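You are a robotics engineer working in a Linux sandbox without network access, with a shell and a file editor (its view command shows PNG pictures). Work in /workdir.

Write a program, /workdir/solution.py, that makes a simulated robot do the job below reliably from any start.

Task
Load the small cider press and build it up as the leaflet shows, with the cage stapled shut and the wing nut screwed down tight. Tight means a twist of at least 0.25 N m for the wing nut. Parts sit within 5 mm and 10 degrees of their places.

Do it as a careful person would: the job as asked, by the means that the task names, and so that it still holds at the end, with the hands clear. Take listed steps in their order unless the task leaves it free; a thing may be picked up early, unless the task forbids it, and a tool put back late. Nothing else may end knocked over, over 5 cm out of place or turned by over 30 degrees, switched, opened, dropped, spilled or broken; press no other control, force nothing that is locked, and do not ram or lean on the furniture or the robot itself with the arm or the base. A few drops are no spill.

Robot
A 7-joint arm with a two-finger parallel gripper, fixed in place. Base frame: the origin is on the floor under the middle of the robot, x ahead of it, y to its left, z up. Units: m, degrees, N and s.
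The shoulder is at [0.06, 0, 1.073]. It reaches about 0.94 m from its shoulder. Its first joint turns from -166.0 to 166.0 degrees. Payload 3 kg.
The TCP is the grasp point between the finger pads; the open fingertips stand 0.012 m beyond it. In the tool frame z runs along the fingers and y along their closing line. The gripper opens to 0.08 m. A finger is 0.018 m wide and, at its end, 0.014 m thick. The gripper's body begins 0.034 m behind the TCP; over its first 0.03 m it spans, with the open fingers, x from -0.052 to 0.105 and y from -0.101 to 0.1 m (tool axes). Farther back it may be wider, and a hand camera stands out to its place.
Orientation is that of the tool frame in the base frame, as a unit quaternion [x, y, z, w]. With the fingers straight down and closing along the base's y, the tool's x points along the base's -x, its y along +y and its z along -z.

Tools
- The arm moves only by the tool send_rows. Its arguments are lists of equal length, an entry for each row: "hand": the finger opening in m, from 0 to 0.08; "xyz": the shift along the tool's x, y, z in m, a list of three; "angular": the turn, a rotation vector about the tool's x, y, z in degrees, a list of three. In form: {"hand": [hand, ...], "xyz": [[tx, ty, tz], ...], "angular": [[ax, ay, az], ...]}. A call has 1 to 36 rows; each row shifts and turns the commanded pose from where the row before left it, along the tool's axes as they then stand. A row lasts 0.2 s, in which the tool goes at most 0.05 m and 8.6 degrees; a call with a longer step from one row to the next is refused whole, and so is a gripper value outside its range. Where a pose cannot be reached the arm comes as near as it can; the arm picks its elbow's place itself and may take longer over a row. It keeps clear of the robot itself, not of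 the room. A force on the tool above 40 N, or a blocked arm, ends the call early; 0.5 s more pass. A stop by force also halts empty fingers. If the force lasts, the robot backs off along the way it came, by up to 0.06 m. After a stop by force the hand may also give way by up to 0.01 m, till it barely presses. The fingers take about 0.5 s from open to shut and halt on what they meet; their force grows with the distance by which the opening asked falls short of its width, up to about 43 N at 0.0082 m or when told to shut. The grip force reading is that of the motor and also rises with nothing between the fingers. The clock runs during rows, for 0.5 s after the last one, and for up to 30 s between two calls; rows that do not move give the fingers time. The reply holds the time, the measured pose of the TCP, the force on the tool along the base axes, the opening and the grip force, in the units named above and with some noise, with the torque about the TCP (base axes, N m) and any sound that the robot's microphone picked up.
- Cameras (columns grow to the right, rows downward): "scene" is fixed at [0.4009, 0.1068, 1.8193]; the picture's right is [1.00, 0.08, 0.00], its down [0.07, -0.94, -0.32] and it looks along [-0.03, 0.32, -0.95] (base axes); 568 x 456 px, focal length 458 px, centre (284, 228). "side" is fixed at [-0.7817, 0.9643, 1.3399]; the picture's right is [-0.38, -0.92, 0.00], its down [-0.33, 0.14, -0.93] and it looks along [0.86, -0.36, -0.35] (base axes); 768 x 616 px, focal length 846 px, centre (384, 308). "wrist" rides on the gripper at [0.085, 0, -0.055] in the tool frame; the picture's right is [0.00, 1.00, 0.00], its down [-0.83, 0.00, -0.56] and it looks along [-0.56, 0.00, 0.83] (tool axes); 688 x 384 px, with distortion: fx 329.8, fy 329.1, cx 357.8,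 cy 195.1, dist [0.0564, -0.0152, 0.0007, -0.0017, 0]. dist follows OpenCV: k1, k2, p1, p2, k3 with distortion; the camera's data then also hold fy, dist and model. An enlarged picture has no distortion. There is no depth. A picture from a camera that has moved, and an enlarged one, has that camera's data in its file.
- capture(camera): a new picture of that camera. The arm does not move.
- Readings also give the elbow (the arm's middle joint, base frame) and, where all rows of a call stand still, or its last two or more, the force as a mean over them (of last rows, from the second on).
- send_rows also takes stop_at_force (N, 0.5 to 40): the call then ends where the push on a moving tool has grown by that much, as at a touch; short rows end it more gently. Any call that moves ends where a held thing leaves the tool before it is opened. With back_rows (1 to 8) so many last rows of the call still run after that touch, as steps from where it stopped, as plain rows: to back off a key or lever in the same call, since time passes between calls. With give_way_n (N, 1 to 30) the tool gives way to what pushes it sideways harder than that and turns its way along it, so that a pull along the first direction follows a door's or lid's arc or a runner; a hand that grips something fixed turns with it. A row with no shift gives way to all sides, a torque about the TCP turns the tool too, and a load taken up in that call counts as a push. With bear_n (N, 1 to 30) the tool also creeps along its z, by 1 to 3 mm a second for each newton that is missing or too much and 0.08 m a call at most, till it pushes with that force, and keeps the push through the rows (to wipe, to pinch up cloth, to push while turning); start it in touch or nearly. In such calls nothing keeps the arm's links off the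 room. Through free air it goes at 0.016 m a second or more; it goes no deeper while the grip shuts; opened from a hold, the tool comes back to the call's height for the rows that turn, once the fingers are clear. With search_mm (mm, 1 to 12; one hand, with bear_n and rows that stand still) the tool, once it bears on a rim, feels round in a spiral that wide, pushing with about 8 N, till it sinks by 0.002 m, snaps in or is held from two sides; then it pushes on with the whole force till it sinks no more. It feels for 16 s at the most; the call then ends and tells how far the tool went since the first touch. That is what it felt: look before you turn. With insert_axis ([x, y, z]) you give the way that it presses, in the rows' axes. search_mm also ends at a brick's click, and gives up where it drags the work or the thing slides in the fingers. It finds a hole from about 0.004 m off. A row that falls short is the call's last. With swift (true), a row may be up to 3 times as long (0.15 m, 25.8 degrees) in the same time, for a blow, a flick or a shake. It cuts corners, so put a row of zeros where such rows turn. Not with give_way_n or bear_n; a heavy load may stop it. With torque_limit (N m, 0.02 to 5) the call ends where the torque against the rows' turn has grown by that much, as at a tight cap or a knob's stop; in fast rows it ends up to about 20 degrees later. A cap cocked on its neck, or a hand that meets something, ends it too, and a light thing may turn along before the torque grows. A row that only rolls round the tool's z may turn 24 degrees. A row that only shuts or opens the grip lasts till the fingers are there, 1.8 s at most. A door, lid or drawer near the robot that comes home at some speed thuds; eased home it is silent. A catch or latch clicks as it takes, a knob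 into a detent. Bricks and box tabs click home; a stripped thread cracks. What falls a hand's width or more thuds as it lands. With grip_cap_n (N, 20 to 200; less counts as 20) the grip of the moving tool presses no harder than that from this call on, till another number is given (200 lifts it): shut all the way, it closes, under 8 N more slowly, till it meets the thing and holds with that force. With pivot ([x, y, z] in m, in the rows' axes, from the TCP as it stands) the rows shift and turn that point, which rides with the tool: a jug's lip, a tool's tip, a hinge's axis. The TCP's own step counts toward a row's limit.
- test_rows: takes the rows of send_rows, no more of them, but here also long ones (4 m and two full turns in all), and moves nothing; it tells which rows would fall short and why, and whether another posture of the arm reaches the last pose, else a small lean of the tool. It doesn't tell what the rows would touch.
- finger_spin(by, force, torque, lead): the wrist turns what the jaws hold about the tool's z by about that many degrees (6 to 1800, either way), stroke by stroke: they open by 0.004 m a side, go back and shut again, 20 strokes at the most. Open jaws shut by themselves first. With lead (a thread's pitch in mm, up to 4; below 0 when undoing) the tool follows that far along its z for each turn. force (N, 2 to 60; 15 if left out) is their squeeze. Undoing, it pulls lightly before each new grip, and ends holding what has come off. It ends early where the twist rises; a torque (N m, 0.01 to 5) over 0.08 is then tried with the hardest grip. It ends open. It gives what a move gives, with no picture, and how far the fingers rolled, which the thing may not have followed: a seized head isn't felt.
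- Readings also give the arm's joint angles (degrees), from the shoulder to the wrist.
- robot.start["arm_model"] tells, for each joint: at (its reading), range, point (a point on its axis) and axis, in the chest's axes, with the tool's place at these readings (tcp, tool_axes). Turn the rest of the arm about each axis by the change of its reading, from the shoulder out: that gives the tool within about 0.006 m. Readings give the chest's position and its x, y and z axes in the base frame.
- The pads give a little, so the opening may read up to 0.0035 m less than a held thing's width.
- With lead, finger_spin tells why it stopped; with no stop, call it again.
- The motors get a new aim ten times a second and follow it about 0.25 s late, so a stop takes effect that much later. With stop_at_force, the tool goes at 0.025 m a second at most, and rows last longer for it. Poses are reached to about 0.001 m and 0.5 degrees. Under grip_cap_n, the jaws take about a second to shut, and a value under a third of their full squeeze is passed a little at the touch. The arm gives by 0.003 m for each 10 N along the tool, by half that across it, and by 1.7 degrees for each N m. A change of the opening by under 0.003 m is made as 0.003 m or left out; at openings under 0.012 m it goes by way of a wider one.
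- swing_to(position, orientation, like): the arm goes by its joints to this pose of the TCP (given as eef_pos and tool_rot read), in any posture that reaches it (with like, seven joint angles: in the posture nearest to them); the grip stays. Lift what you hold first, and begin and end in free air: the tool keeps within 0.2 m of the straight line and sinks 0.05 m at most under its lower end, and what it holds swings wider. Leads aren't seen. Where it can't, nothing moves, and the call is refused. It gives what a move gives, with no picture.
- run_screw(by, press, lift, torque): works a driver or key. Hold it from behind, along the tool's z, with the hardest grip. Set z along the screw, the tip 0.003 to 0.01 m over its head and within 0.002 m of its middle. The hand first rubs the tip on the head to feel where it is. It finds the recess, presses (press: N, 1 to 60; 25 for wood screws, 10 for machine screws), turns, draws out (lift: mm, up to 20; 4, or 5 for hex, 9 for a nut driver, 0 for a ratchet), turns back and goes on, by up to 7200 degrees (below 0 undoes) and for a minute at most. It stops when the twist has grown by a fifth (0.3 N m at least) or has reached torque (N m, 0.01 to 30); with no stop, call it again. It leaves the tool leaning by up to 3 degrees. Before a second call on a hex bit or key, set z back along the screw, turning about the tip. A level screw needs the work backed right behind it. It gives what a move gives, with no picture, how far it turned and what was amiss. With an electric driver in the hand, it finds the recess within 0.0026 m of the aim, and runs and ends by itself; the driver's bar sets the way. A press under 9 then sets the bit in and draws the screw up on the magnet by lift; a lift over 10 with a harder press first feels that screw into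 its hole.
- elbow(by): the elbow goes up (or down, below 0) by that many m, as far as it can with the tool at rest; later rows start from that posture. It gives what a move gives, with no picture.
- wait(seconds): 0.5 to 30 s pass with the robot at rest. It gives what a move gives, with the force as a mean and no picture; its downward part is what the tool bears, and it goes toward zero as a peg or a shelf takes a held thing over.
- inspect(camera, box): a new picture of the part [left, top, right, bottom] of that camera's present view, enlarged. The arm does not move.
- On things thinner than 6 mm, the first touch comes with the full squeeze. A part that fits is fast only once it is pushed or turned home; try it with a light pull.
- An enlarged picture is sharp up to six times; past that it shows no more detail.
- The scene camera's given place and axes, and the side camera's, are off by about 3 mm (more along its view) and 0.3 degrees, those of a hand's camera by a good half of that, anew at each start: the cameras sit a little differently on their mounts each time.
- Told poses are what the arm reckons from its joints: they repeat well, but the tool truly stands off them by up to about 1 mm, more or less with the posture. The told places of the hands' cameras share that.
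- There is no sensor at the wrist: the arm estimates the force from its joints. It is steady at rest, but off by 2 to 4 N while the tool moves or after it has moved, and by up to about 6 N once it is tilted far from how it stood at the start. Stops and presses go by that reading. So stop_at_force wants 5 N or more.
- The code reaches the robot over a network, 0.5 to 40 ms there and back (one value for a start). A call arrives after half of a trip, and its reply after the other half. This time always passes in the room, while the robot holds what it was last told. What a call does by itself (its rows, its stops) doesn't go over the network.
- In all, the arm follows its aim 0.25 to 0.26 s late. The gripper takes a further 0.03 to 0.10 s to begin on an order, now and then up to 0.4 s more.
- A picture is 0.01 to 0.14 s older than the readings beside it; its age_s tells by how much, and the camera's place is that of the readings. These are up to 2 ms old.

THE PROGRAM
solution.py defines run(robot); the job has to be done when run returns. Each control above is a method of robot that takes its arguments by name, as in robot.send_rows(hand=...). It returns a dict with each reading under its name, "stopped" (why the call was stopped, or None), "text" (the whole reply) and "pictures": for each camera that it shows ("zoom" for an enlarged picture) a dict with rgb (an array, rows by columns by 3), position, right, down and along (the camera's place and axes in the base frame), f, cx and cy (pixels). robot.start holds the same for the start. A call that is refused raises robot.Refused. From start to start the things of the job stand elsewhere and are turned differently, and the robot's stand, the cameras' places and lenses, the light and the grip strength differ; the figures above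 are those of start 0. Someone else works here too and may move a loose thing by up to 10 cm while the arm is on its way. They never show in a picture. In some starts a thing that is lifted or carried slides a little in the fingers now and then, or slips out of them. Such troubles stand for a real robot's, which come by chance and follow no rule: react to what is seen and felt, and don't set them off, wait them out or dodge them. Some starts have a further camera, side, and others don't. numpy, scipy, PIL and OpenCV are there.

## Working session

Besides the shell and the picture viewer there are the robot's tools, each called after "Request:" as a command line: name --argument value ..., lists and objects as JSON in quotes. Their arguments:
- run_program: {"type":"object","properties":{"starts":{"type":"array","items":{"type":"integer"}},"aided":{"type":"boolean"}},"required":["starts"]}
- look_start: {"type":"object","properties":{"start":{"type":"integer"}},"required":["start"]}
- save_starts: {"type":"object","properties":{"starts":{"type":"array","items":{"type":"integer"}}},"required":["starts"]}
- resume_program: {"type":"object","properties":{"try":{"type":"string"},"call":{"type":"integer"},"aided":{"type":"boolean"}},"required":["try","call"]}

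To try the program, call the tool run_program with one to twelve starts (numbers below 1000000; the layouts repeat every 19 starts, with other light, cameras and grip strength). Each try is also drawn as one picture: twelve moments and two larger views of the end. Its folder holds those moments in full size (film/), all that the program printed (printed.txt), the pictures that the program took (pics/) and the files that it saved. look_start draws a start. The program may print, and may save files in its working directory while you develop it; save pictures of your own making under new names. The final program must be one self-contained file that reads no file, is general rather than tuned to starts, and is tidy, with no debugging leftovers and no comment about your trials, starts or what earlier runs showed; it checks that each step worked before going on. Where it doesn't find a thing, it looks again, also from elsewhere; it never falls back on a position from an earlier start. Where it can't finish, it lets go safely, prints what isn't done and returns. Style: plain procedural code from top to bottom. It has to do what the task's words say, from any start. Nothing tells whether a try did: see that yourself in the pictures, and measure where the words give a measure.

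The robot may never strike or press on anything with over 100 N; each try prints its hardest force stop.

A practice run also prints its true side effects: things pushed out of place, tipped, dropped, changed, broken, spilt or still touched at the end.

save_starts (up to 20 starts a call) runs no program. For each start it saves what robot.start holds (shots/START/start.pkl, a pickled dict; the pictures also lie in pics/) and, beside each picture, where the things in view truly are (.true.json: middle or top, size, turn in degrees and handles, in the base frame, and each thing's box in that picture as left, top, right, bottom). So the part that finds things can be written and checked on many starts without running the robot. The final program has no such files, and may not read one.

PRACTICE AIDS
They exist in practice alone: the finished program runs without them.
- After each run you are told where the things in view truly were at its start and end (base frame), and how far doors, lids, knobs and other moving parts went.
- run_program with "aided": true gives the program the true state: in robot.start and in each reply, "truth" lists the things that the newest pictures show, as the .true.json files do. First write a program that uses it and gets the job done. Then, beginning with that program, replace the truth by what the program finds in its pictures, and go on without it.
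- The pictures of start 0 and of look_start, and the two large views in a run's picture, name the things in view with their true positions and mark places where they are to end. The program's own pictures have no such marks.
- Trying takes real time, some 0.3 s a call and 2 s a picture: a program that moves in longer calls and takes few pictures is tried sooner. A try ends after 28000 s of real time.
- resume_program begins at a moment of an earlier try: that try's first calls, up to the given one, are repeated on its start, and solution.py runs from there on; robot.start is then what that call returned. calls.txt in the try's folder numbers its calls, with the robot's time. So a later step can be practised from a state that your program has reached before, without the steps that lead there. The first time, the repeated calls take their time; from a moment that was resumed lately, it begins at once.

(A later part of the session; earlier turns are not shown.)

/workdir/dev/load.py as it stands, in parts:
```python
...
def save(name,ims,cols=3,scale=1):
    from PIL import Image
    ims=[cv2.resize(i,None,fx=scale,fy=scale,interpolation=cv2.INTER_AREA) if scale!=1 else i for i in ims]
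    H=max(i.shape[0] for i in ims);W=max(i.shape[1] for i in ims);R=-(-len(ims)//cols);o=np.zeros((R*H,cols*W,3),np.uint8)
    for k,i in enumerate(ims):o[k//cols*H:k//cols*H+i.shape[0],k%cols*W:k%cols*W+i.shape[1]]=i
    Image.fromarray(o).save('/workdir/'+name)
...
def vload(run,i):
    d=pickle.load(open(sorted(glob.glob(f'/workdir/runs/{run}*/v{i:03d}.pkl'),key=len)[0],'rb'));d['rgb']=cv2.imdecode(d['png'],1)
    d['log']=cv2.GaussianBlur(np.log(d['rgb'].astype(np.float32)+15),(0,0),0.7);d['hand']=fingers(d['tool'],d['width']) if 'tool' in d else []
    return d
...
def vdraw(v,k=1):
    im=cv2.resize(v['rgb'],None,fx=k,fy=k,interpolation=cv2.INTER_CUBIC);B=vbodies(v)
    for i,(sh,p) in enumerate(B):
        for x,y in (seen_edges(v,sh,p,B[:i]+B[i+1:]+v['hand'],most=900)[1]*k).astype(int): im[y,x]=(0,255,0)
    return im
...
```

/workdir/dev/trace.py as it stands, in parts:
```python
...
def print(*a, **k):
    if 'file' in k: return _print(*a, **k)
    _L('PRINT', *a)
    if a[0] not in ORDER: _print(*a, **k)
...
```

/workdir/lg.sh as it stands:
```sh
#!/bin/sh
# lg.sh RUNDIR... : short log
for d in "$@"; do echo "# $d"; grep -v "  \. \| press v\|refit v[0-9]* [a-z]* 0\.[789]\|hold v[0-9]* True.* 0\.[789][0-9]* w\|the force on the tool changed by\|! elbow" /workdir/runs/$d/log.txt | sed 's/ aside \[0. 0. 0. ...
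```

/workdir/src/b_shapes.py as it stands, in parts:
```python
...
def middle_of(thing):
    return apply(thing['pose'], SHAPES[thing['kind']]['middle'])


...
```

Request:
run_program --starts '[75,76,77,78,79,80,81,82,83,84,85,86]'

```text
start 75: the program ran to its end; ended at 604 s after 400 calls; force stops 0; side effects: none; picture: runs/052_start75/film.png
truly, at the start (base frame, m): pulp bundle middle [0.266, 0.686, 0.771], turned 64.0 degrees; cage half middle [0.483, 0.685, 0.786], turned -100.0 degrees; cage staple middle [0.116, 0.696, 0.767], turned -45.0 degrees; half-moon board middle [0.27, 0.526, 0.758], turned -7.0 degrees; press block middle [0.263, 0.796, 0.75], turned 128.0 degrees; pulp bundle middle [0.449, 0.364, 0.771], turned 98.0 degrees; cage half middle [0.762, 0.349, 0.786], turned -176.0 degrees; cage staple middle [0.155, 0.736, 0.767], turned -45.0 degrees; half-moon board middle [0.564, 0.295, 0.758], turned 50.0 degrees; press block middle [0.37, 0.321, 0.75], turned -150.0 degrees; pressure plate middle [0.704, 0.135, 0.75], turned -47.0 degrees; wing nut middle [0.507, 0.205, 0.755], turned 139.0 degrees
truly, at the end (base frame, m): pulp bundle middle [0.481, 0.554, 0.815], turned -45.0 degrees; cage half middle [0.484, 0.556, 0.83], turned -45.0 degrees; cage staple middle [0.405, 0.585, 0.871], turned -45.0 degrees; half-moon board middle [0.483, 0.554, 0.864], turned -45.0 degrees; press block middle [0.473, 0.517, 0.888], turned 134.0 degrees; pulp bundle middle [0.437, 0.509, 0.815], turned 136.0 degrees; cage half middle [0.434, 0.506, 0.83], turned 135.0 degrees; cage staple middle [0.513, 0.477, 0.871], turned -45.0 degrees; half-moon board middle [0.437, 0.509, 0.864], turned 135.0 degrees; press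 block middle [0.446, 0.544, 0.888], turned -45.0 degrees; pressure plate middle [0.459, 0.531, 0.908], turned -34.0 degrees; wing nut middle [0.459, 0.53, 0.934], turned 119.0 degrees; leaflet middle [0.681, 0.806, 0.873], turned -42.0 degrees
The press is built up and the wing nut is tight.

start 76: the program ran to its end; ended at 693 s after 431 calls; force stops 0; side effects: none; picture: runs/052_start76/film.png
truly, at the start (base frame, m): pulp bundle middle [0.225, 0.496, 0.771], turned 134.0 degrees; cage half middle [0.272, 0.8, 0.786], turned 117.0 degrees; cage staple middle [0.042, 0.727, 0.767], turned -15.0 degrees; half-moon board middle [0.251, 0.625, 0.758], turned -130.0 degrees; press block middle [0.144, 0.688, 0.75], turned 43.0 degrees; pulp bundle middle [0.568, 0.146, 0.771], turned -121.0 degrees; cage half middle [0.497, 0.559, 0.786], turned 47.0 degrees; cage staple middle [0.056, 0.781, 0.767], turned -15.0 degrees; half-moon board middle [0.5, 0.422, 0.758], turned -133.0 degrees; press block middle [0.463, 0.234, 0.75], turned 111.0 degrees; pressure plate middle [0.649, 0.433, 0.75], turned 67.0 degrees; wing nut middle [0.601, 0.272, 0.755], turned -73.0 degrees
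truly, at the end (base frame, m): pulp bundle middle [0.331, 0.544, 0.815], turned 135.0 degrees; cage half middle [0.329, 0.541, 0.83], turned 136.0 degrees; cage staple middle [0.409, 0.513, 0.871], turned -44.0 degrees; half-moon board middle [0.377, 0.589, 0.864], turned -45.0 degrees; press block middle [0.368, 0.553, 0.888], turned -46.0 degrees; pulp bundle middle [0.375, 0.589, 0.815], turned -45.0 degrees; cage half middle [0.379, 0.591, 0.83], turned -44.0 degrees; cage staple middle [0.3, 0.619, 0.871], turned -45.0 degrees; half-moon board middle [0.331, 0.543, 0.864], turned 135.0 degrees; press block middle [0.341, 0.58, 0.888], turned 136.0 degrees; pressure plate middle [0.353, 0.566, 0.908], turned 81.0 degrees; wing nut middle [0.354, 0.566, 0.934], turned -32.0 degrees; leaflet middle [0.597, 0.786, 0.873], turned -53.0 degrees
The press is built up and the wing nut is tight.

start 77: the program ran to its end; ended at 612 s after 383 calls; force stops 0; side effects: none; picture: runs/052_start77/film.png
truly, at the start (base frame, m): pulp bundle middle [0.225, 0.404, 0.771], turned -103.0 degrees; cage half middle [0.422, 0.578, 0.786], turned -115.0 degrees; cage staple middle [0.242, 0.671, 0.767], turned -34.0 degrees; half-moon board middle [0.19, 0.557, 0.758], turned 147.0 degrees; press block middle [0.024, 0.582, 0.75], turned -25.0 degrees; pulp bundle middle [0.622, 0.013, 0.771], turned 94.0 degrees; cage half middle [0.638, 0.357, 0.786], turned 105.0 degrees; cage staple middle [0.273, 0.717, 0.767], turned -34.0 degrees; half-moon board middle [0.383, 0.268, 0.758], turned 79.0 degrees; press block middle [0.818, 0.197, 0.75], turned 74.0 degrees; pressure plate middle [0.438, 0.121, 0.75], turned 20.0 degrees; wing nut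 middle [0.546, 0.167, 0.755], turned 75.0 degrees
truly, at the end (base frame, m): pulp bundle middle [0.446, 0.446, 0.815], turned -45.0 degrees; cage half middle [0.449, 0.449, 0.83], turned -45.0 degrees; cage staple middle [0.37, 0.478, 0.871], turned -44.0 degrees; half-moon board middle [0.403, 0.401, 0.864], turned 135.0 degrees; press block middle [0.438, 0.411, 0.888], turned -45.0 degrees; pulp bundle middle [0.403, 0.402, 0.815], turned 136.0 degrees; cage half middle [0.399, 0.399, 0.83], turned 135.0 degrees; cage staple middle [0.477, 0.37, 0.871], turned -45.0 degrees; half-moon board middle [0.447, 0.446, 0.864], turned -45.0 degrees; press block middle [0.412, 0.436, 0.888], turned 135.0 degrees; pressure plate middle [0.425, 0.425, 0.908], turned 7.0 degrees; wing nut middle [0.424, 0.424, 0.934], turned 57.0 degrees; leaflet middle [0.704, 0.635, 0.873], turned -47.0 degrees; staple block middle [0.258, 0.694, 0.753], turned -34.0 degrees
The press is built up and the wing nut is tight.

start 78: the program ran to its end; ended at 819 s after 504 calls; force stops 0; side effects: none; picture: runs/052_start78/film.png
truly, at the start (base frame, m): pulp bundle middle [0.92, 0.022, 0.771], turned -30.0 degrees; cage half middle [0.729, -0.381, 0.786], turned -39.0 degrees; cage staple middle [0.847, -0.078, 0.767], turned -136.0 degrees; half-moon board middle [0.691, -0.155, 0.758], turned -2.0 degrees; press block middle [0.755, -0.026, 0.75], turned 40.0 degrees; pulp bundle middle [0.338, -0.57, 0.771], turned 134.0 degrees; cage half middle [0.565, -0.533, 0.786], turned -31.0 degrees; cage staple middle [0.886, -0.118, 0.767], turned -136.0 degrees; half-moon board middle [0.414, -0.446, 0.758], turned -4.0 degrees; press block middle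 [0.428, -0.205, 0.75], turned 117.0 degrees; pressure plate middle [0.207, -0.603, 0.75], turned 154.0 degrees; wing nut middle [0.395, -0.317, 0.755], turned -174.0 degrees
truly, at the end (base frame, m): pulp bundle middle [0.586, -0.376, 0.815], turned 45.0 degrees; cage half middle [0.59, -0.378, 0.83], turned -134.0 degrees; cage staple middle [0.512, -0.408, 0.871], turned -135.0 degrees; half-moon board middle [0.542, -0.331, 0.864], turned 45.0 degrees; press block middle [0.552, -0.368, 0.888], turned 46.0 degrees; pulp bundle middle [0.543, -0.332, 0.815], turned 45.0 degrees; cage half middle [0.54, -0.329, 0.83], turned 45.0 degrees; cage staple middle [0.618, -0.3, 0.871], turned 45.0 degrees; half-moon board middle [0.588, -0.375, 0.864], turned -135.0 degrees; press block middle [0.579, -0.341, 0.888], turned 46.0 degrees; pressure plate middle [0.565, -0.353, 0.908], turned -141.0 degrees; wing nut middle [0.566, -0.354, 0.934], turned 178.0 degrees; leaflet middle [0.79, -0.642, 0.873], turned -134.0 degrees
The press is built up and the wing nut is tight.

start 79: the program ran to its end; ended at 584 s after 373 calls; force stops 0; side effects: none; picture: runs/052_start79/film.png
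truly, at the start (base frame, m): pulp bundle middle [0.399, 0.218, 0.771], turned -14.0 degrees; cage half middle [0.47, 0.591, 0.786], turned 173.0 degrees; cage staple middle [0.22, 0.505, 0.767], turned -32.0 degrees; half-moon board middle [0.355, 0.74, 0.758], turned -59.0 degrees; press block middle [0.116, 0.565, 0.75], turned 39.0 degrees; pulp bundle middle [0.607, 0.145, 0.771], turned -115.0 degrees; cage half middle [0.762, 0.279, 0.786], turned -123.0 degrees; cage staple middle [0.25, 0.552, 0.767], turned -32.0 degrees; half-moon board middle [0.627, 0.447, 0.758], turned -2.0 degrees; press block middle [0.57, 0.274, 0.75], turned -169.0 degrees; pressure plate middle [0.795, 0.136, 0.75], turned 83.0 degrees; wing nut middle [0.66, 0.049, 0.755], turned -6.0 degrees; staple block middle [0.235, 0.529, 0.753], turned -32.0 degrees
truly, at the end (base frame, m): pulp bundle middle [0.482, 0.411, 0.815], turned -45.0 degrees; cage half middle [0.434, 0.365, 0.83], turned 135.0 degrees; cage staple middle [0.406, 0.442, 0.871], turned -46.0 degrees; half-moon board middle [0.482, 0.412, 0.864], turned -45.0 degrees; press block middle [0.474, 0.377, 0.888], turned -45.0 degrees; pulp bundle middle [0.437, 0.367, 0.815], turned 135.0 degrees; cage half middle [0.485, 0.414, 0.83], turned -45.0 degrees; cage staple middle [0.514, 0.336, 0.871], turned -46.0 degrees; half-moon board middle [0.437, 0.368, 0.864], turned 135.0 degrees; press block middle [0.447, 0.405, 0.888], turned -45.0 degrees; pressure plate middle [0.459, 0.389, 0.908], turned 98.0 degrees; wing nut middle [0.46, 0.389, 0.934], turned -27.0 degrees; staple block middle [0.235, 0.529, 0.753], turned -32.0 degrees; leaflet middle [0.752, 0.599, 0.873], turned -44.0 degrees
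The press is built up and the wing nut is tight.

start 80: the program ran to its end; ended at 681 s after 444 calls; force stops 0; side effects: none; picture: runs/052_start80/film.png
truly, at the start (base frame, m): pulp bundle middle [0.036, 0.595, 0.771], turned 132.0 degrees; cage half middle [0.337, 0.651, 0.786], turned 148.0 degrees; cage staple middle [0.163, 0.577, 0.767], turned -25.0 degrees; half-moon board middle [0.449, 0.558, 0.758], turned 62.0 degrees; press block middle [0.209, 0.454, 0.75], turned -78.0 degrees; pulp bundle middle [0.328, 0.292, 0.771], turned 115.0 degrees; cage half middle [0.596, 0.353, 0.786], turned 127.0 degrees; cage staple middle [0.187, 0.628, 0.767], turned -25.0 degrees; half-moon board middle [0.639, 0.017, 0.758], turned -154.0 degrees; press block middle [0.481, 0.167, 0.75], turned 177.0 degrees; pressure plate middle [0.748, 0.075, 0.75], turned 44.0 degrees; wing nut middle [0.713, 0.234, 0.755], turned 108.0 degrees
truly, at the end (base frame, m): pulp bundle middle [0.402, 0.402, 0.815], turned 135.0 degrees; cage half middle [0.401, 0.4, 0.83], turned 135.0 degrees; cage staple middle [0.371, 0.478, 0.871], turned -44.0 degrees; half-moon board middle [0.448, 0.448, 0.864], turned -45.0 degrees; press block middle [0.44, 0.414, 0.888], turned -45.0 degrees; pulp bundle middle [0.445, 0.445, 0.815], turned -45.0 degrees; cage half middle [0.45, 0.45, 0.83], turned -45.0 degrees; cage staple middle [0.478, 0.371, 0.871], turned 134.0 degrees; half-moon board middle [0.404, 0.403, 0.864], turned 135.0 degrees; press block middle [0.413, 0.44, 0.888], turned 136.0 degrees; pressure plate middle [0.425, 0.424, 0.908], turned 48.0 degrees; wing nut middle [0.424, 0.424, 0.934], turned 121.0 degrees; leaflet middle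 [0.624, 0.7, 0.873], turned -44.0 degrees; staple block middle [0.175, 0.602, 0.753], turned -25.0 degrees
The press is built up and the wing nut is tight.

start 81: the program ran to its end; ended at 632 s after 416 calls; force stops 0; side effects: none; picture: runs/052_start81/film.png
truly, at the start (base frame, m): pulp bundle middle [0.146, 0.365, 0.771], turned 172.0 degrees; cage half middle [0.075, 0.587, 0.786], turned 30.0 degrees; cage staple middle [-0.133, 0.478, 0.767], turned 2.0 degrees; half-moon board middle [0.252, 0.677, 0.758], turned 32.0 degrees; press block middle [0.021, 0.447, 0.75], turned -140.0 degrees; pulp bundle middle [0.61, 0.338, 0.771], turned 4.0 degrees; cage half middle [0.421, 0.592, 0.786], turned 17.0 degrees; cage staple middle [-0.135, 0.534, 0.767], turned 2.0 degrees; half-moon board middle [0.479, 0.479, 0.758], turned 164.0 degrees; press block middle [0.408, 0.359, 0.75], turned 18.0 degrees; pressure plate middle [0.676, 0.618, 0.75], turned 118.0 degrees; wing nut middle [0.608, 0.471, 0.755], turned -45.0 degrees; staple block middle [-0.134, 0.506, 0.753], turned 2.0 degrees
truly, at the end (base frame, m): pulp bundle middle [0.249, 0.468, 0.815], turned -180.0 degrees; cage half middle [0.25, 0.535, 0.83], turned 0.0 degrees; cage staple middle [0.174, 0.5, 0.871], turned 0.0 degrees; half-moon board middle [0.249, 0.533, 0.864], turned 0.0 degrees; press block middle [0.23, 0.502, 0.888], turned -180.0 degrees; pulp bundle middle [0.25, 0.531, 0.815], turned 1.0 degrees; cage half middle [0.25, 0.464, 0.83], turned -180.0 degrees; cage staple middle [0.326, 0.5, 0.871], turned 0.0 degrees; half-moon board middle [0.249, 0.468, 0.864], turned -180.0 degrees; press block middle [0.269, 0.5, 0.888], turned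 0.0 degrees; pressure plate middle [0.25, 0.499, 0.908], turned 109.0 degrees; wing nut middle [0.25, 0.5, 0.934], turned -16.0 degrees; leaflet middle [0.303, 0.852, 0.873], turned 2.0 degrees
The press is built up and the wing nut is tight.

start 82: the program ran to its end; ended at 783 s after 462 calls; force stops 0; side effects: none; picture: runs/052_start82/film.png
truly, at the start (base frame, m): pulp bundle middle [0.218, 0.456, 0.771], turned 129.0 degrees; cage half middle [0.346, 0.686, 0.786], turned 149.0 degrees; cage staple middle [-0.001, 0.723, 0.767], turned -49.0 degrees; half-moon board middle [0.217, 0.635, 0.758], turned 117.0 degrees; press block middle [0.359, 0.808, 0.75], turned 32.0 degrees; pulp bundle middle [0.43, 0.258, 0.771], turned -36.0 degrees; cage half middle [0.6, 0.467, 0.786], turned 132.0 degrees; cage staple middle [0.041, 0.76, 0.767], turned -49.0 degrees; half-moon board middle [0.481, 0.384, 0.758], turned 15.0 degrees; press block middle [0.675, 0.131, 0.75], turned -145.0 degrees; pressure plate middle [0.539, 0.193, 0.75], turned -136.0 degrees; wing nut middle [0.67, 0.37, 0.755], turned -142.0 degrees
truly, at the end (base frame, m): pulp bundle middle [0.367, 0.509, 0.815], turned 135.0 degrees; cage half middle [0.414, 0.554, 0.83], turned -44.0 degrees; cage staple middle [0.334, 0.582, 0.871], turned -47.0 degrees; half-moon board middle [0.366, 0.508, 0.864], turned 135.0 degrees; press block middle [0.377, 0.544, 0.888], turned -45.0 degrees; pulp bundle middle [0.411, 0.551, 0.815], turned -45.0 degrees; cage half middle [0.364, 0.505, 0.83], turned 136.0 degrees; cage staple middle [0.443, 0.477, 0.871], turned -47.0 degrees; half-moon board middle [0.412, 0.553, 0.864], turned -45.0 degrees; press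 block middle [0.403, 0.516, 0.888], turned -45.0 degrees; pressure plate middle [0.39, 0.53, 0.908], turned -149.0 degrees; wing nut middle [0.389, 0.53, 0.934], turned -153.0 degrees; leaflet middle [0.695, 0.725, 0.873], turned -49.0 degrees
The press is built up and the wing nut is tight.

start 83: the program ran to its end; ended at 613 s after 396 calls; force stops 0; side effects: none; picture: runs/052_start83/film.png
truly, at the start (base frame, m): pulp bundle middle [0.293, 0.429, 0.771], turned 150.0 degrees; cage half middle [0.554, 0.575, 0.786], turned -47.0 degrees; cage staple middle [0.284, 0.623, 0.767], turned -10.0 degrees; half-moon board middle [0.189, 0.746, 0.758], turned -117.0 degrees; press block middle [0.082, 0.637, 0.75], turned -128.0 degrees; pulp bundle middle [0.519, 0.189, 0.771], turned 124.0 degrees; cage half middle [0.662, 0.386, 0.786], turned -37.0 degrees; cage staple middle [0.294, 0.678, 0.767], turned -10.0 degrees; half-moon board middle [0.574, 0.307, 0.758], turned -77.0 degrees; press block middle [0.378, 0.309, 0.75], turned 46.0 degrees; pressure plate middle [0.764, 0.18, 0.75], turned 123.0 degrees; wing nut middle [0.689, 0.498, 0.755], turned -24.0 degrees; staple block middle [0.289, 0.651, 0.753], turned -10.0 degrees
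truly, at the end (base frame, m): pulp bundle middle [0.482, 0.482, 0.815], turned -45.0 degrees; cage half middle [0.485, 0.484, 0.83], turned -45.0 degrees; cage staple middle [0.406, 0.512, 0.871], turned -46.0 degrees; half-moon board middle [0.439, 0.438, 0.864], turned 135.0 degrees; press block middle [0.474, 0.446, 0.888], turned -43.0 degrees; pulp bundle middle [0.437, 0.438, 0.815], turned 134.0 degrees; cage half middle [0.435, 0.434, 0.83], turned 136.0 degrees; cage staple middle [0.514, 0.407, 0.871], turned 135.0 degrees; half-moon board middle [0.482, 0.482, 0.864], turned -45.0 degrees; press block middle [0.448, 0.474, 0.888], turned 136.0 degrees; pressure plate middle [0.46, 0.461, 0.908], turned 137.0 degrees; wing nut middle [0.46, 0.46, 0.934], turned -26.0 degrees; staple block middle [0.289, 0.651, 0.753], turned -10.0 degrees; leaflet middle [0.72, 0.68, 0.873], turned -49.0 degrees
The press is built up and the wing nut is tight.

start 84: the program ran to its end; ended at 687 s after 435 calls; force stops 0; side effects: none; picture: runs/052_start84/film.png
truly, at the start (base frame, m): pulp bundle middle [0.629, 0.229, 0.771], turned -38.0 degrees; cage half middle [0.852, 0.171, 0.786], turned 34.0 degrees; cage staple middle [0.74, 0.297, 0.767], turned -65.0 degrees; half-moon board middle [0.856, -0.005, 0.758], turned 39.0 degrees; press block middle [0.778, 0.439, 0.75], turned -146.0 degrees; pulp bundle middle [0.547, 0.037, 0.771], turned 107.0 degrees; cage half middle [0.713, -0.401, 0.786], turned -84.0 degrees; cage staple middle [0.791, 0.321, 0.767], turned -65.0 degrees; half-moon board middle [0.919, -0.215, 0.758], turned -171.0 degrees; press block middle [0.671, -0.149, 0.75], turned -84.0 degrees; pressure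 plate middle [0.565, -0.218, 0.75], turned 153.0 degrees; wing nut middle [0.562, -0.423, 0.755], turned 52.0 degrees
truly, at the end (base frame, m): pulp bundle middle [0.731, 0.0, 0.815], turned -90.0 degrees; cage half middle [0.666, 0.001, 0.83], turned 91.0 degrees; cage staple middle [0.7, 0.076, 0.871], turned -93.0 degrees; half-moon board middle [0.67, 0.001, 0.864], turned 90.0 degrees; press block middle [0.701, 0.02, 0.888], turned -90.0 degrees; pulp bundle middle [0.669, 0.0, 0.815], turned 90.0 degrees; cage half middle [0.736, 0.0, 0.83], turned -90.0 degrees; cage staple middle [0.702, -0.075, 0.871], turned -93.0 degrees; half-moon board middle [0.733, 0.001, 0.864], turned -90.0 degrees; press block middle [0.702, -0.017, 0.888], turned -91.0 degrees; pressure plate middle [0.701, 0.001, 0.908], turned 153.0 degrees; wing nut middle [0.7, 0.0, 0.934], turned 74.0 degrees; leaflet middle [1.058, 0.059, 0.873], turned -91.0 degrees; staple block middle [0.765, 0.309, 0.753], turned -65.0 degrees
The press is built up and the wing nut is tight.

start 85: the program ran to its end; ended at 714 s after 455 calls; force stops 0; side effects: none; picture: runs/052_start85/film.png
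truly, at the start (base frame, m): pulp bundle middle [0.542, 0.254, 0.771], turned 71.0 degrees; cage half middle [0.84, 0.386, 0.786], turned -31.0 degrees; cage staple middle [0.619, 0.449, 0.767], turned -103.0 degrees; half-moon board middle [0.869, 0.214, 0.758], turned -136.0 degrees; press block middle [0.667, 0.211, 0.75], turned -83.0 degrees; pulp bundle middle [0.625, -0.129, 0.771], turned -123.0 degrees; cage half middle [0.844, 0.032, 0.786], turned -122.0 degrees; cage staple middle [0.673, 0.436, 0.767], turned -103.0 degrees; half-moon board middle [0.61, -0.285, 0.758], turned -39.0 degrees; press block middle [0.581, 0.106, 0.75], turned 113.0 degrees; pressure plate middle [0.785, -0.355, 0.75], turned 161.0 degrees; wing nut middle [0.81, -0.148, 0.755], turned -53.0 degrees
truly, at the end (base frame, m): pulp bundle middle [0.671, 0.049, 0.815], turned 90.0 degrees; cage half middle [0.735, 0.05, 0.83], turned -89.0 degrees; cage staple middle [0.7, 0.125, 0.871], turned -89.0 degrees; half-moon board middle [0.67, 0.049, 0.864], turned 90.0 degrees; press block middle [0.7, 0.069, 0.888], turned 92.0 degrees; pulp bundle middle [0.731, 0.049, 0.815], turned -90.0 degrees; cage half middle [0.666, 0.048, 0.83], turned 90.0 degrees; cage staple middle [0.701, -0.028, 0.871], turned -89.0 degrees; half-moon board middle [0.732, 0.051, 0.864], turned -90.0 degrees; press block middle [0.7, 0.031, 0.888], turned 92.0 degrees; pressure plate middle [0.7, 0.05, 0.908], turned 159.0 degrees; wing nut middle [0.7, 0.05, 0.934], turned -76.0 degrees; leaflet middle [1.05, 0.055, 0.873], turned -93.0 degrees
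The press is built up and the wing nut is tight.

start 86: the program ran to its end; ended at 698 s after 443 calls; force stops 0; side effects: none; picture: runs/052_start86/film.png
truly, at the start (base frame, m): pulp bundle middle [0.4, 0.383, 0.771], turned 67.0 degrees; cage half middle [0.359, 0.776, 0.786], turned -50.0 degrees; cage staple middle [0.174, 0.595, 0.767], turned -68.0 degrees; half-moon board middle [0.338, 0.477, 0.758], turned -155.0 degrees; press block middle [0.155, 0.711, 0.75], turned 104.0 degrees; pulp bundle middle [0.536, 0.246, 0.771], turned -125.0 degrees; cage half middle [0.793, 0.352, 0.786], turned 128.0 degrees; cage staple middle [0.226, 0.616, 0.767], turned -68.0 degrees; half-moon board middle [0.653, 0.326, 0.758], turned 145.0 degrees; press block middle [0.629, 0.154, 0.75], turned 118.0 degrees; pressure plate middle [0.708, 0.039, 0.75], turned -44.0 degrees; wing nut middle [0.789, 0.087, 0.755], turned -109.0 degrees
truly, at the end (base frame, m): pulp bundle middle [0.509, 0.438, 0.815], turned 135.0 degrees; cage half middle [0.556, 0.484, 0.83], turned -46.0 degrees; cage staple middle [0.479, 0.514, 0.871], turned 135.0 degrees; half-moon board middle [0.554, 0.482, 0.865], turned -45.0 degrees; press block middle [0.546, 0.445, 0.888], turned 135.0 degrees; pulp bundle middle [0.552, 0.482, 0.815], turned -44.0 degrees; cage half middle [0.507, 0.435, 0.83], turned 134.0 degrees; cage staple middle [0.584, 0.405, 0.871], turned -45.0 degrees; half-moon board middle [0.509, 0.437, 0.864], turned 135.0 degrees; press block middle [0.518, 0.473, 0.888], turned 133.0 degrees; pressure plate middle [0.53, 0.459, 0.908], turned -31.0 degrees; wing nut middle [0.53, 0.46, 0.934], turned -122.0 degrees; leaflet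 middle [0.739, 0.712, 0.873], turned -49.0 degrees
The press is built up and the wing nut is tight.
```

```bash
cd /workdir && W=150 ./lg.sh 052_start75 052_start76 052_start77 052_start78 052_start79 052_start80 052_start81 052_start82 052_start83 052_start84 052_start85 052_start86 | grep -v "nut gap\|found v[0-9]* \[\]" | grep -v " True \[\|== pick\|survey\|refit v[0-9]* [a-z]* 0\.[56]\|== screw\|torque grew\|is built up\|lower False calls 1$\|travel failed\|tighten True\| end "
```

```text
# 052_start75
107 == bench [0.22 0.66]
# 052_start76
29 refit v5 bundle 0 [-0.  0.  0.] [ 0. -0. -0.]
105 == bench [0.58 0.58]
217 == bench [0.23 0.76]
# 052_start77
57   ! send_rows {} ['stopped in row 7: the held thing left the tool']
58 == look round ['bundle']
62 found v12 [('bundle', [0.225, 0.406, 0.771], -100, None)]
# 052_start78
60   ! send_rows {} ['stopped in row 4: the held thing left the tool']
61 == look round ['bundle']
67 refit v13 bundle 0 [ 0. -0.  0.] [ 0.  0. -0.]
69 refit v14 bundle 0 [ 0. -0.  0.] [ 0.  0. -0.]
71 found v15 [('bundle', [0.896, -0.042, 0.763], 127, None)]
86 == bench [ 0.26 -0.56]
103 lower True calls 17
120 == bench [ 0.04 -0.57]
128 == look round ['bundle']
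132 found v24 [('bundle', [0.046, -0.546, 0.771], 1, None)]
187 == bench [ 0.75 -0.23]
207   ! send_rows {} ['stopped in row 7: the held thing left the tool']
208 == look round ['cage']
212 found v42 [('cage', [0.781, -0.259, 0.786], -144, None)]
# 052_start79
# 052_start80
85 lower False calls 27
85 == bench [0.57 0.15]
177   ! send_rows {} ['heard: thud', 'stopped in row 19: the held thing left the tool']
178 == look round ['staple']
181 refit v39 staple 0 [ 0. -0.  0.] [-0.  0.  0.]
181 found v39 [('staple', [0.448, 0.263, 0.745], -30, None)]
# 052_start81
102 == bench [0.44 0.61]
211 == bench [0.09 0.57]
# 052_start82
123 lower True calls 20
217 == look round ['block']
221 refit v47 block 0 [-0. -0.  0.] [-0. -0.  0.]
221 refit v47 block 0 [0. 0. 0.] [-0. -0. -0.]
221 refit v47 block 0 [0. 0. 0.] [0. 0. 0.]
223 refit v48 block 0 [0. 0. 0.] [-0. -0. -0.]
223 refit v48 block 0 [0. 0. 0.] [0. 0. 0.]
223 found v48 [('block', [0.79, 0.243, 0.749], 32, None)]
227 refit v49 block 0 [0. 0. 0.] [-0. -0. -0.]
227 refit v49 block 0 [0. 0. 0.] [0. 0. 0.]
240 found v50 [('block', [0.357, 0.808, 0.75], 33, None)]
287 == bench [0.17 0.6 ]
# 052_start83
257   ! send_rows {} ['heard: thud', 'stopped in row 14: the held thing left the tool']
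258 == look round ['plate']
263 found v58 [('plate', [0.62, 0.426, 0.751], 0, None)]
# 052_start84
181 == bench [0.64 0.18]
230 == bench [ 0.7  -0.22]
269 == bench [0.63 0.24]
# 052_start85
101 == bench [ 0.63 -0.15]
206 == bench [0.6  0.31]
245 == look round ['block']
249 found v57 [('block', [0.555, 0.06, 0.75], 114, None)]
278 == bench [0.59 0.25]
# 052_start86
30 == look round []
57 found v9 [('block', [0.629, 0.154, 0.749], 122, None)]
65   ! send_rows {} ['stopped in row 7: the held thing left the tool']
66 == look round ['bundle']
70 found v12 [('bundle', [0.546, 0.25, 0.771], -118, None)]
143 == look round ['cage']
149 found v30 [('cage', [0.755, 0.422, 0.786], 127, None)]
```

```bash
cd /workdir && export OMP_NUM_THREADS=1 OPENBLAS_NUM_THREADS=1 && awk -F'[][ ]' '$2>=54 && $2<=100' runs/052_start80/log.txt | grep -v "elbow" | sed 's/ M \[[^]]*\]//; s/ q \[.*//; s/ aside \[0. 0. 0.\]//; s/^\[\([0-9]*\) [0-9]*s\]/\1/' | cut -c1-150 | grep -v "  \. [12] rows\|press v" | head -50; awk -F'[][ ]' '$2>=210 && $2<=262' runs/052_start82/log.txt | grep -v "  \. \|elbow\|press v" | cut -c1-150; cat > /tmp/s.py <<'E'
exec(open('/workdir/dev/load.py').read())
save('a.png',[vdraw(vload('052_start82',1)),vdraw(vload('052_start86',1))],2,0.6)
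E
python3 /tmp/s.py
```

```text
54 refit v11 bundle 0.77 [ 0.   0.1 -0. ] [ 0.  -0.   0.1]
55   . 6 rows err [ 0.3 -0.  -0.4] 0.1 z 55.6 F [-1.8  2.4  4.8] w 0.0587
57   . 7 rows err [ 0.1 -0.3 -1. ] 0.1 z 88.0 F [-0.8  1.5 -0.9] w 0.0456
58 hold v12 True [-1.6 -0.4  1.3] [-0.5  1.5 -0.8] 0.88 w 0.0456
59   . 27 rows err [-1.1 -0.  -0.1] 0.3 z 129.2 F [ 0.6  1.1 -4. ] w 0.0456
60 hold v13 True [ 0.1 -0.   0.1] [-0.  0.  0.] 0.93 w 0.0456
61   . 7 rows err [-0.5  0.6  1.2] 0.2 z 111.6 F [-2.9  2.9  0.2] w 0.0456
64   ! send_rows {'stop_at_force': 8} ['stopped in row 3: the force on the tool changed by as much as was asked']
64   . 5 rows err [-0.8 -0.2  8.3] 0.4 z 106.7 F [-1.6  5.8 -6.4] w 0.0456
65   . 5 rows err [-1.5 -0.8 -2.9] 0.3 z 126.5 F [ -8.3   4.4 -12.2] w 0.0456
67 hold v14 True [-0. -0. -0.] [ 0. -0.  0.] 0.94 w 0.0456
68   ! send_rows {'stop_at_force': 10} ['stopped in row 6: the force on the tool changed by as much as was asked']
68   . 7 rows err [ 2.3  2.5 10.7] 0.6 z 121.1 F [-7.2  0.9 -3.1] w 0.0456
71 hold v15 True [-0.  0. -0.] [ 0.  0. -0.] 0.94 w 0.0456
72   ! send_rows {'stop_at_force': 10} ['stopped in row 5: the force on the tool changed by as much as was asked']
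72   . 7 rows err [ 6.9  4.6 12.6] 0.7 z 123.0 F [-1.5  0.1 -3. ] w 0.0456
73   ! send_rows {'stop_at_force': 15} ['stopped in row 2: the force on the tool changed by as much as was asked']
75 hold v16 True [ 0. -0.  0.] [-0.   0.1 -0. ] 0.95 w 0.0456
76   ! send_rows {'stop_at_force': 10} ['stopped in row 4: the force on the tool changed by as much as was asked']
76   . 7 rows err [ 7.3  6.3 18.4] 0.7 z 128.8 F [ 0.9  0.8 -3.5] w 0.0456
79 hold v17 True [ 0.  0. -0.] [ 0. -0.  0.] 0.94 w 0.0456
80   ! send_rows {'stop_at_force': 10} ['stopped in row 7: the force on the tool changed by as much as was asked']
80   . 7 rows err [0.1 3.5 5.5] 0.1 z 115.9 F [-3.9 -0.4 -3.5] w 0.0456
81   . 4 rows err [-0.1 -0.2 -1.9] 0.6 z 127.5 F [-5.1  1.8 -8. ] w 0.0456
83 hold v18 True [-0. -0. -0.] [ 0.  -0.2  0. ] 0.95 w 0.0456
84   ! send_rows {'stop_at_force': 10} ['stopped in row 7: the force on the tool changed by as much as was asked']
84   . 7 rows err [1.9 0.3 2.9] 0.5 z 113.3 F [-1.8  0.1 -3.4] w 0.0456
85   . 4 rows err [ 0.5  0.4 -0.8] 0.4 z 128.6 F [-2.6  3.8 -7.1] w 0.0456
85 lower False calls 27
85 == bench [0.57 0.15]
86   . 36 rows err [2.5 1.2 1.3] 0.4 z 80.7 F [-0.9 -1.2 -2.4] w 0.0456
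89 hold v19 True [-0. -0. -0.] [ 0.  -0.3  0.1] 0.89 w 0.0456
90   . 5 rows err [ 0.2  0.1 -0.2] 0.4 z 63.2 F [ 0.1 -0.5 -1.3] w 0.0456
91   . 4 rows err [0.1 0.5 1.7] 0.2 z 56.1 F [ 0.8 -0.5  2.3] w 0.0456
93   . 5 rows err [-0.2  0.3 -0.4] 0.2 z 79.0 F [-2.1  0.  -1. ] w 0.0496
94   . 3 rows err [0.4 0.2 0.1] 0.1 z 124.5 F [-0.8 -0.4 -0.4] w 0.0496
95 refit v20 bundle 0.85 [ 0.7  0.5 -0. ] [ 0.  -0.  -0.4]
95 == pick bundle [0.596, 0.174, 0.771] at [19. 30. 56.] lean 17 skew (0, 0) cost 1.6 t 140.1
96   . 23 rows err [ 0.2 -0.6 -0.1] 0.4 z 125.9 F [-0.4  0.7  1.9] w 0.0496
98 refit v21 bundle 0.81 [-2.2 -0.6 -0. ] [-0.   0.  -0.2]
99   . 10 rows err [ 0.1 -0.4  0.4] 0.2 z 84.4 F [-0.6  2.4  0.9] w 0.0586
100 refit v22 bundle 0.74 [ 0. -0. -0.] [-0.   0.  -0.2]
[217 646s] == look round ['block'] t 382.9
[221 650s] refit v47 block 0 [-0. -0.  0.] [-0. -0.  0.]
[221 656s] refit v47 block 0 [0. 0. 0.] [-0. -0. -0.]
[221 656s] refit v47 block 0 [0. 0. 0.] [0. 0. 0.]
[221 656s] found v47 []
[223 670s] refit v48 block 0 [0. 0. 0.] [-0. -0. -0.]
[223 670s] refit v48 block 0 [0. 0. 0.] [0. 0. 0.]
[223 670s] found v48 [('block', [0.79, 0.243, 0.749], 32, None)]
[227 684s] refit v49 block 0 [0. 0. 0.] [-0. -0. -0.]
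[227 684s] refit v49 block 0 [0. 0. 0.] [0. 0. 0.]
[227 684s] found v49 []
[240 704s] found v50 [('block', [0.357, 0.808, 0.75], 33, None)]
[240 708s] == pick block [0.79, 0.243, 0.749] at [-6. 39. 10.] lean 45 skew (0, 0) cost 4.3 aside [0. 0. 0.] t 418.5
[245 721s] refit v51 block 0.69 [-0.   0.2 -0.7] [ 0.8 -0.  -0. ]
[247 725s] refit v52 block 0.61 [-0.  -0.7 -0.5] [-0.8  0.  -0. ]
[252 733s] == pick block [0.789, 0.242, 0.75] at [ 0. 38. 20.] lean 0 skew (0, 0) cost 0.9 aside [0. 0. 0.] t 445.6
[257 739s] refit v53 block 0.75 [ 0.7 -1.6 -0. ] [-0.   0.   0.1]
[259 742s] refit v54 block 0.79 [-0.3 -0.1 -0. ] [0.  0.  0.6]
```

View /workdir/a.png

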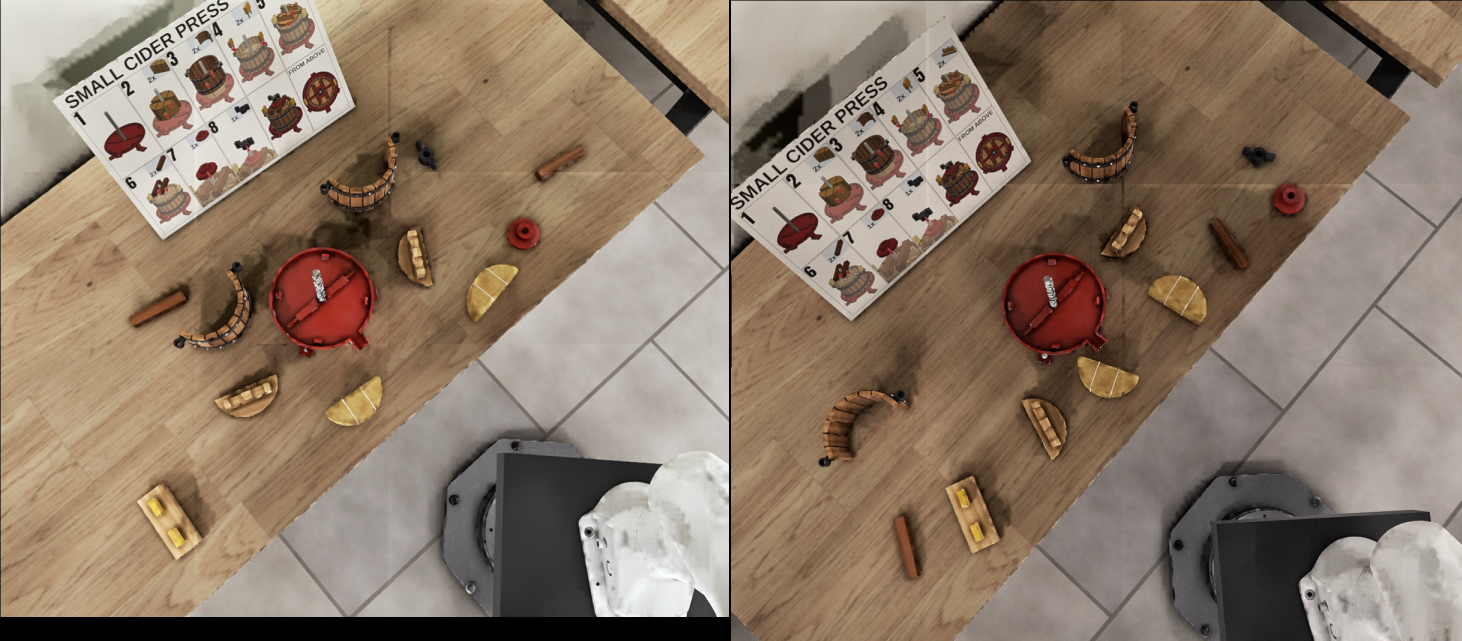

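```bash
cd /workdir && export OMP_NUM_THREADS=1 OPENBLAS_NUM_THREADS=1 && awk -F'[][ ]' '$2>=50 && $2<=76' runs/052_start80/log.txt | sed 's/ aside \[0. 0. 0.\]//; s/^\[\([0-9]*\) [0-9]*s\]/\1/; s/  */ /g' | cut -c1-170 | grep -v "press v\|refit\|hold v" | head -44; awk -F'[][ ]' '$2>=205 && $2<=217' runs/052_start82/log.txt | grep -v "  \. \|elbow\|press v" | cut -c1-150; cat > /tmp/s.py <<'E'
exec(open('/workdir/dev/load.py').read())
for r in ('052_start82','052_start86'):
    print([(t['kind'][:2],middle_of(t).round(2)[:2].tolist()) for t in vload(r,2)['things'] if t['kind']=='block'])
save('a.png',[vdraw(vload('052_start80',13)),vdraw(vload('052_start80',15)),vdraw(vload('052_start82',46)),vdraw(vload('052_start82',47))],2,0.8)
E
python3 /tmp/s.py
```

```text
50 . 35 rows err [-0.3 -0.5 -0.3] 0.1 z 125.7 F [-0.7 2.3 1.3] M [-0.13 0.02 -0.04] w 0.0497 q [ 60 -2 -18 157 55 28 56]
51 . 1 rows err [-0.2 -0.5 -0.8] 0.1 z 125.2 F [-0.29 1.25 2.41] M [ 0. -0.01 0.01] w 0.0587 q [ 60 -2 -18 157 55 28 56]
53 . 10 rows err [ 0.7 -0.7 -0.5] 0.2 z 83.5 F [-0.3 2.1 2.2] M [-0.08 0.04 0.09] w 0.0587 q [ 60 8 -16 154 69 27 44]
55 . 6 rows err [ 0.3 -0. -0.4] 0.1 z 55.6 F [-1.8 2.4 4.8] M [-0.29 -0.16 0.04] w 0.0587 q [ 63 14 -18 152 78 27 36]
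56 . 1 rows err [ 0.2 -0.1 -0.5] 0.3 z 55.5 F [-1.61 2.04 5.01] M [-0.14 -0.08 0.07] w 0.0456 q [ 63 14 -18 152 78 27 36]
57 . 7 rows err [ 0.1 -0.3 -1. ] 0.1 z 88.0 F [-0.8 1.5 -0.9] M [-0.12 -0.01 -0.01] w 0.0456 q [ 63 7 -19 154 68 27 45]
59 . 27 rows err [-1.1 -0. -0.1] 0.3 z 129.2 F [ 0.6 1.1 -4. ] M [-0.09 0.21 0.03] w 0.0456 q [ 61 27 -6 113 -27 47 -59]
61 . 7 rows err [-0.5 0.6 1.2] 0.2 z 111.6 F [-2.9 2.9 0.2] M [-0.14 0.06 -0.08] w 0.0456 q [ 61 28 -6 114 -28 45 -58]
62 . 2 rows err [-0.6 0.5 0.8] 0.3 z 111.2 F [-3.1 3.6 0.5] M [-0.16 0.07 -0.09] w 0.0456 q [ 61 28 -6 114 -28 45 -58]
63 . 2 rows err [-0.5 0.3 0.7] 0.3 z 111.1 F [-3.4 5.5 0.6] M [-0.15 0.13 -0.17] w 0.0456 q [ 61 28 -6 114 -28 45 -57]
64 ! send_rows {'stop_at_force': 8} ['stopped in row 3: the force on the tool changed by as much as was asked']
64 . 5 rows err [-0.8 -0.2 8.3] 0.4 z 106.7 F [-1.6 5.8 -6.4] M [-0.07 0.02 -0.07] w 0.0456 q [ 61 29 -6 114 -28 45 -57]
65 . 5 rows err [-1.5 -0.8 -2.9] 0.3 z 126.5 F [ -8.3 4.4 -12.2] M [ 0.18 -0.3 -0.31] w 0.0456 q [ 61 27 -6 113 -27 47 -59]
66 . 1 rows err [-1.5 -0.8 -2.8] 0.3 z 126.6 F [ -8.11 4.04 -12.07] M [ 0.2 -0.31 -0.32] w 0.0456 q [ 61 27 -6 113 -27 47 -59]
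68 ! send_rows {'stop_at_force': 10} ['stopped in row 6: the force on the tool changed by as much as was asked']
68 . 7 rows err [ 2.3 2.5 10.7] 0.6 z 121.1 F [-7.2 0.9 -3.1] M [ 0.18 -0.03 -0.05] w 0.0456 q [ 61 28 -6 113 -27 47 -58]
69 . 2 rows err [ 0.7 0.8 -2.6] 0.6 z 126.8 F [-4.3 2.7 -9. ] M [ 0.23 0.02 -0.28] w 0.0456 q [ 60 27 -5 113 -28 47 -59]
70 . 1 rows err [ 0.7 0.8 -2.4] 0.6 z 127.0 F [-4.29 2.85 -8.36] M [ 0.2 0.03 -0.24] w 0.0456 q [ 60 27 -6 113 -28 47 -59]
72 ! send_rows {'stop_at_force': 10} ['stopped in row 5: the force on the tool changed by as much as was asked']
72 . 7 rows err [ 6.9 4.6 12.6] 0.7 z 123.0 F [-1.5 0.1 -3. ] M [ 0.21 -0.07 0.06] w 0.0456 q [ 60 28 -5 112 -28 46 -59]
73 ! send_rows {'stop_at_force': 15} ['stopped in row 2: the force on the tool changed by as much as was asked']
73 . 2 rows err [ 2.5 1.2 -2.8] 0.9 z 126.6 F [ 0.8 0.4 -3.2] M [0.13 0.09 0.07] w 0.0456 q [ 60 28 -5 113 -28 46 -59]
74 . 1 rows err [ 1.4 1.3 -1.3] 0.5 z 128.1 F [ 4.2 8. -9.8] M [ 0.26 -0.11 0.06] w 0.0456 q [ 60 27 -5 112 -28 47 -59]
76 ! send_rows {'stop_at_force': 10} ['stopped in row 4: the force on the tool changed by as much as was asked']
76 . 7 rows err [ 7.3 6.3 18.4] 0.7 z 128.8 F [ 0.9 0.8 -3.5] M [-0.02 -0.1 0.13] w 0.0456 q [ 60 27 -5 112 -28 48 -59]
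[207 508s] refit v46 board 0.76 [-0.1  0.3  0. ] [-0.  -0.  -0.2]
[207 508s] PRINT board True [-0.6  1.3  0. ] -0.2
[217 646s] == look round ['block'] t 382.9
[('bl', [0.68, 0.14]), ('bl', [0.68, 0.14])]
[('bl', [0.16, 0.71])]
```

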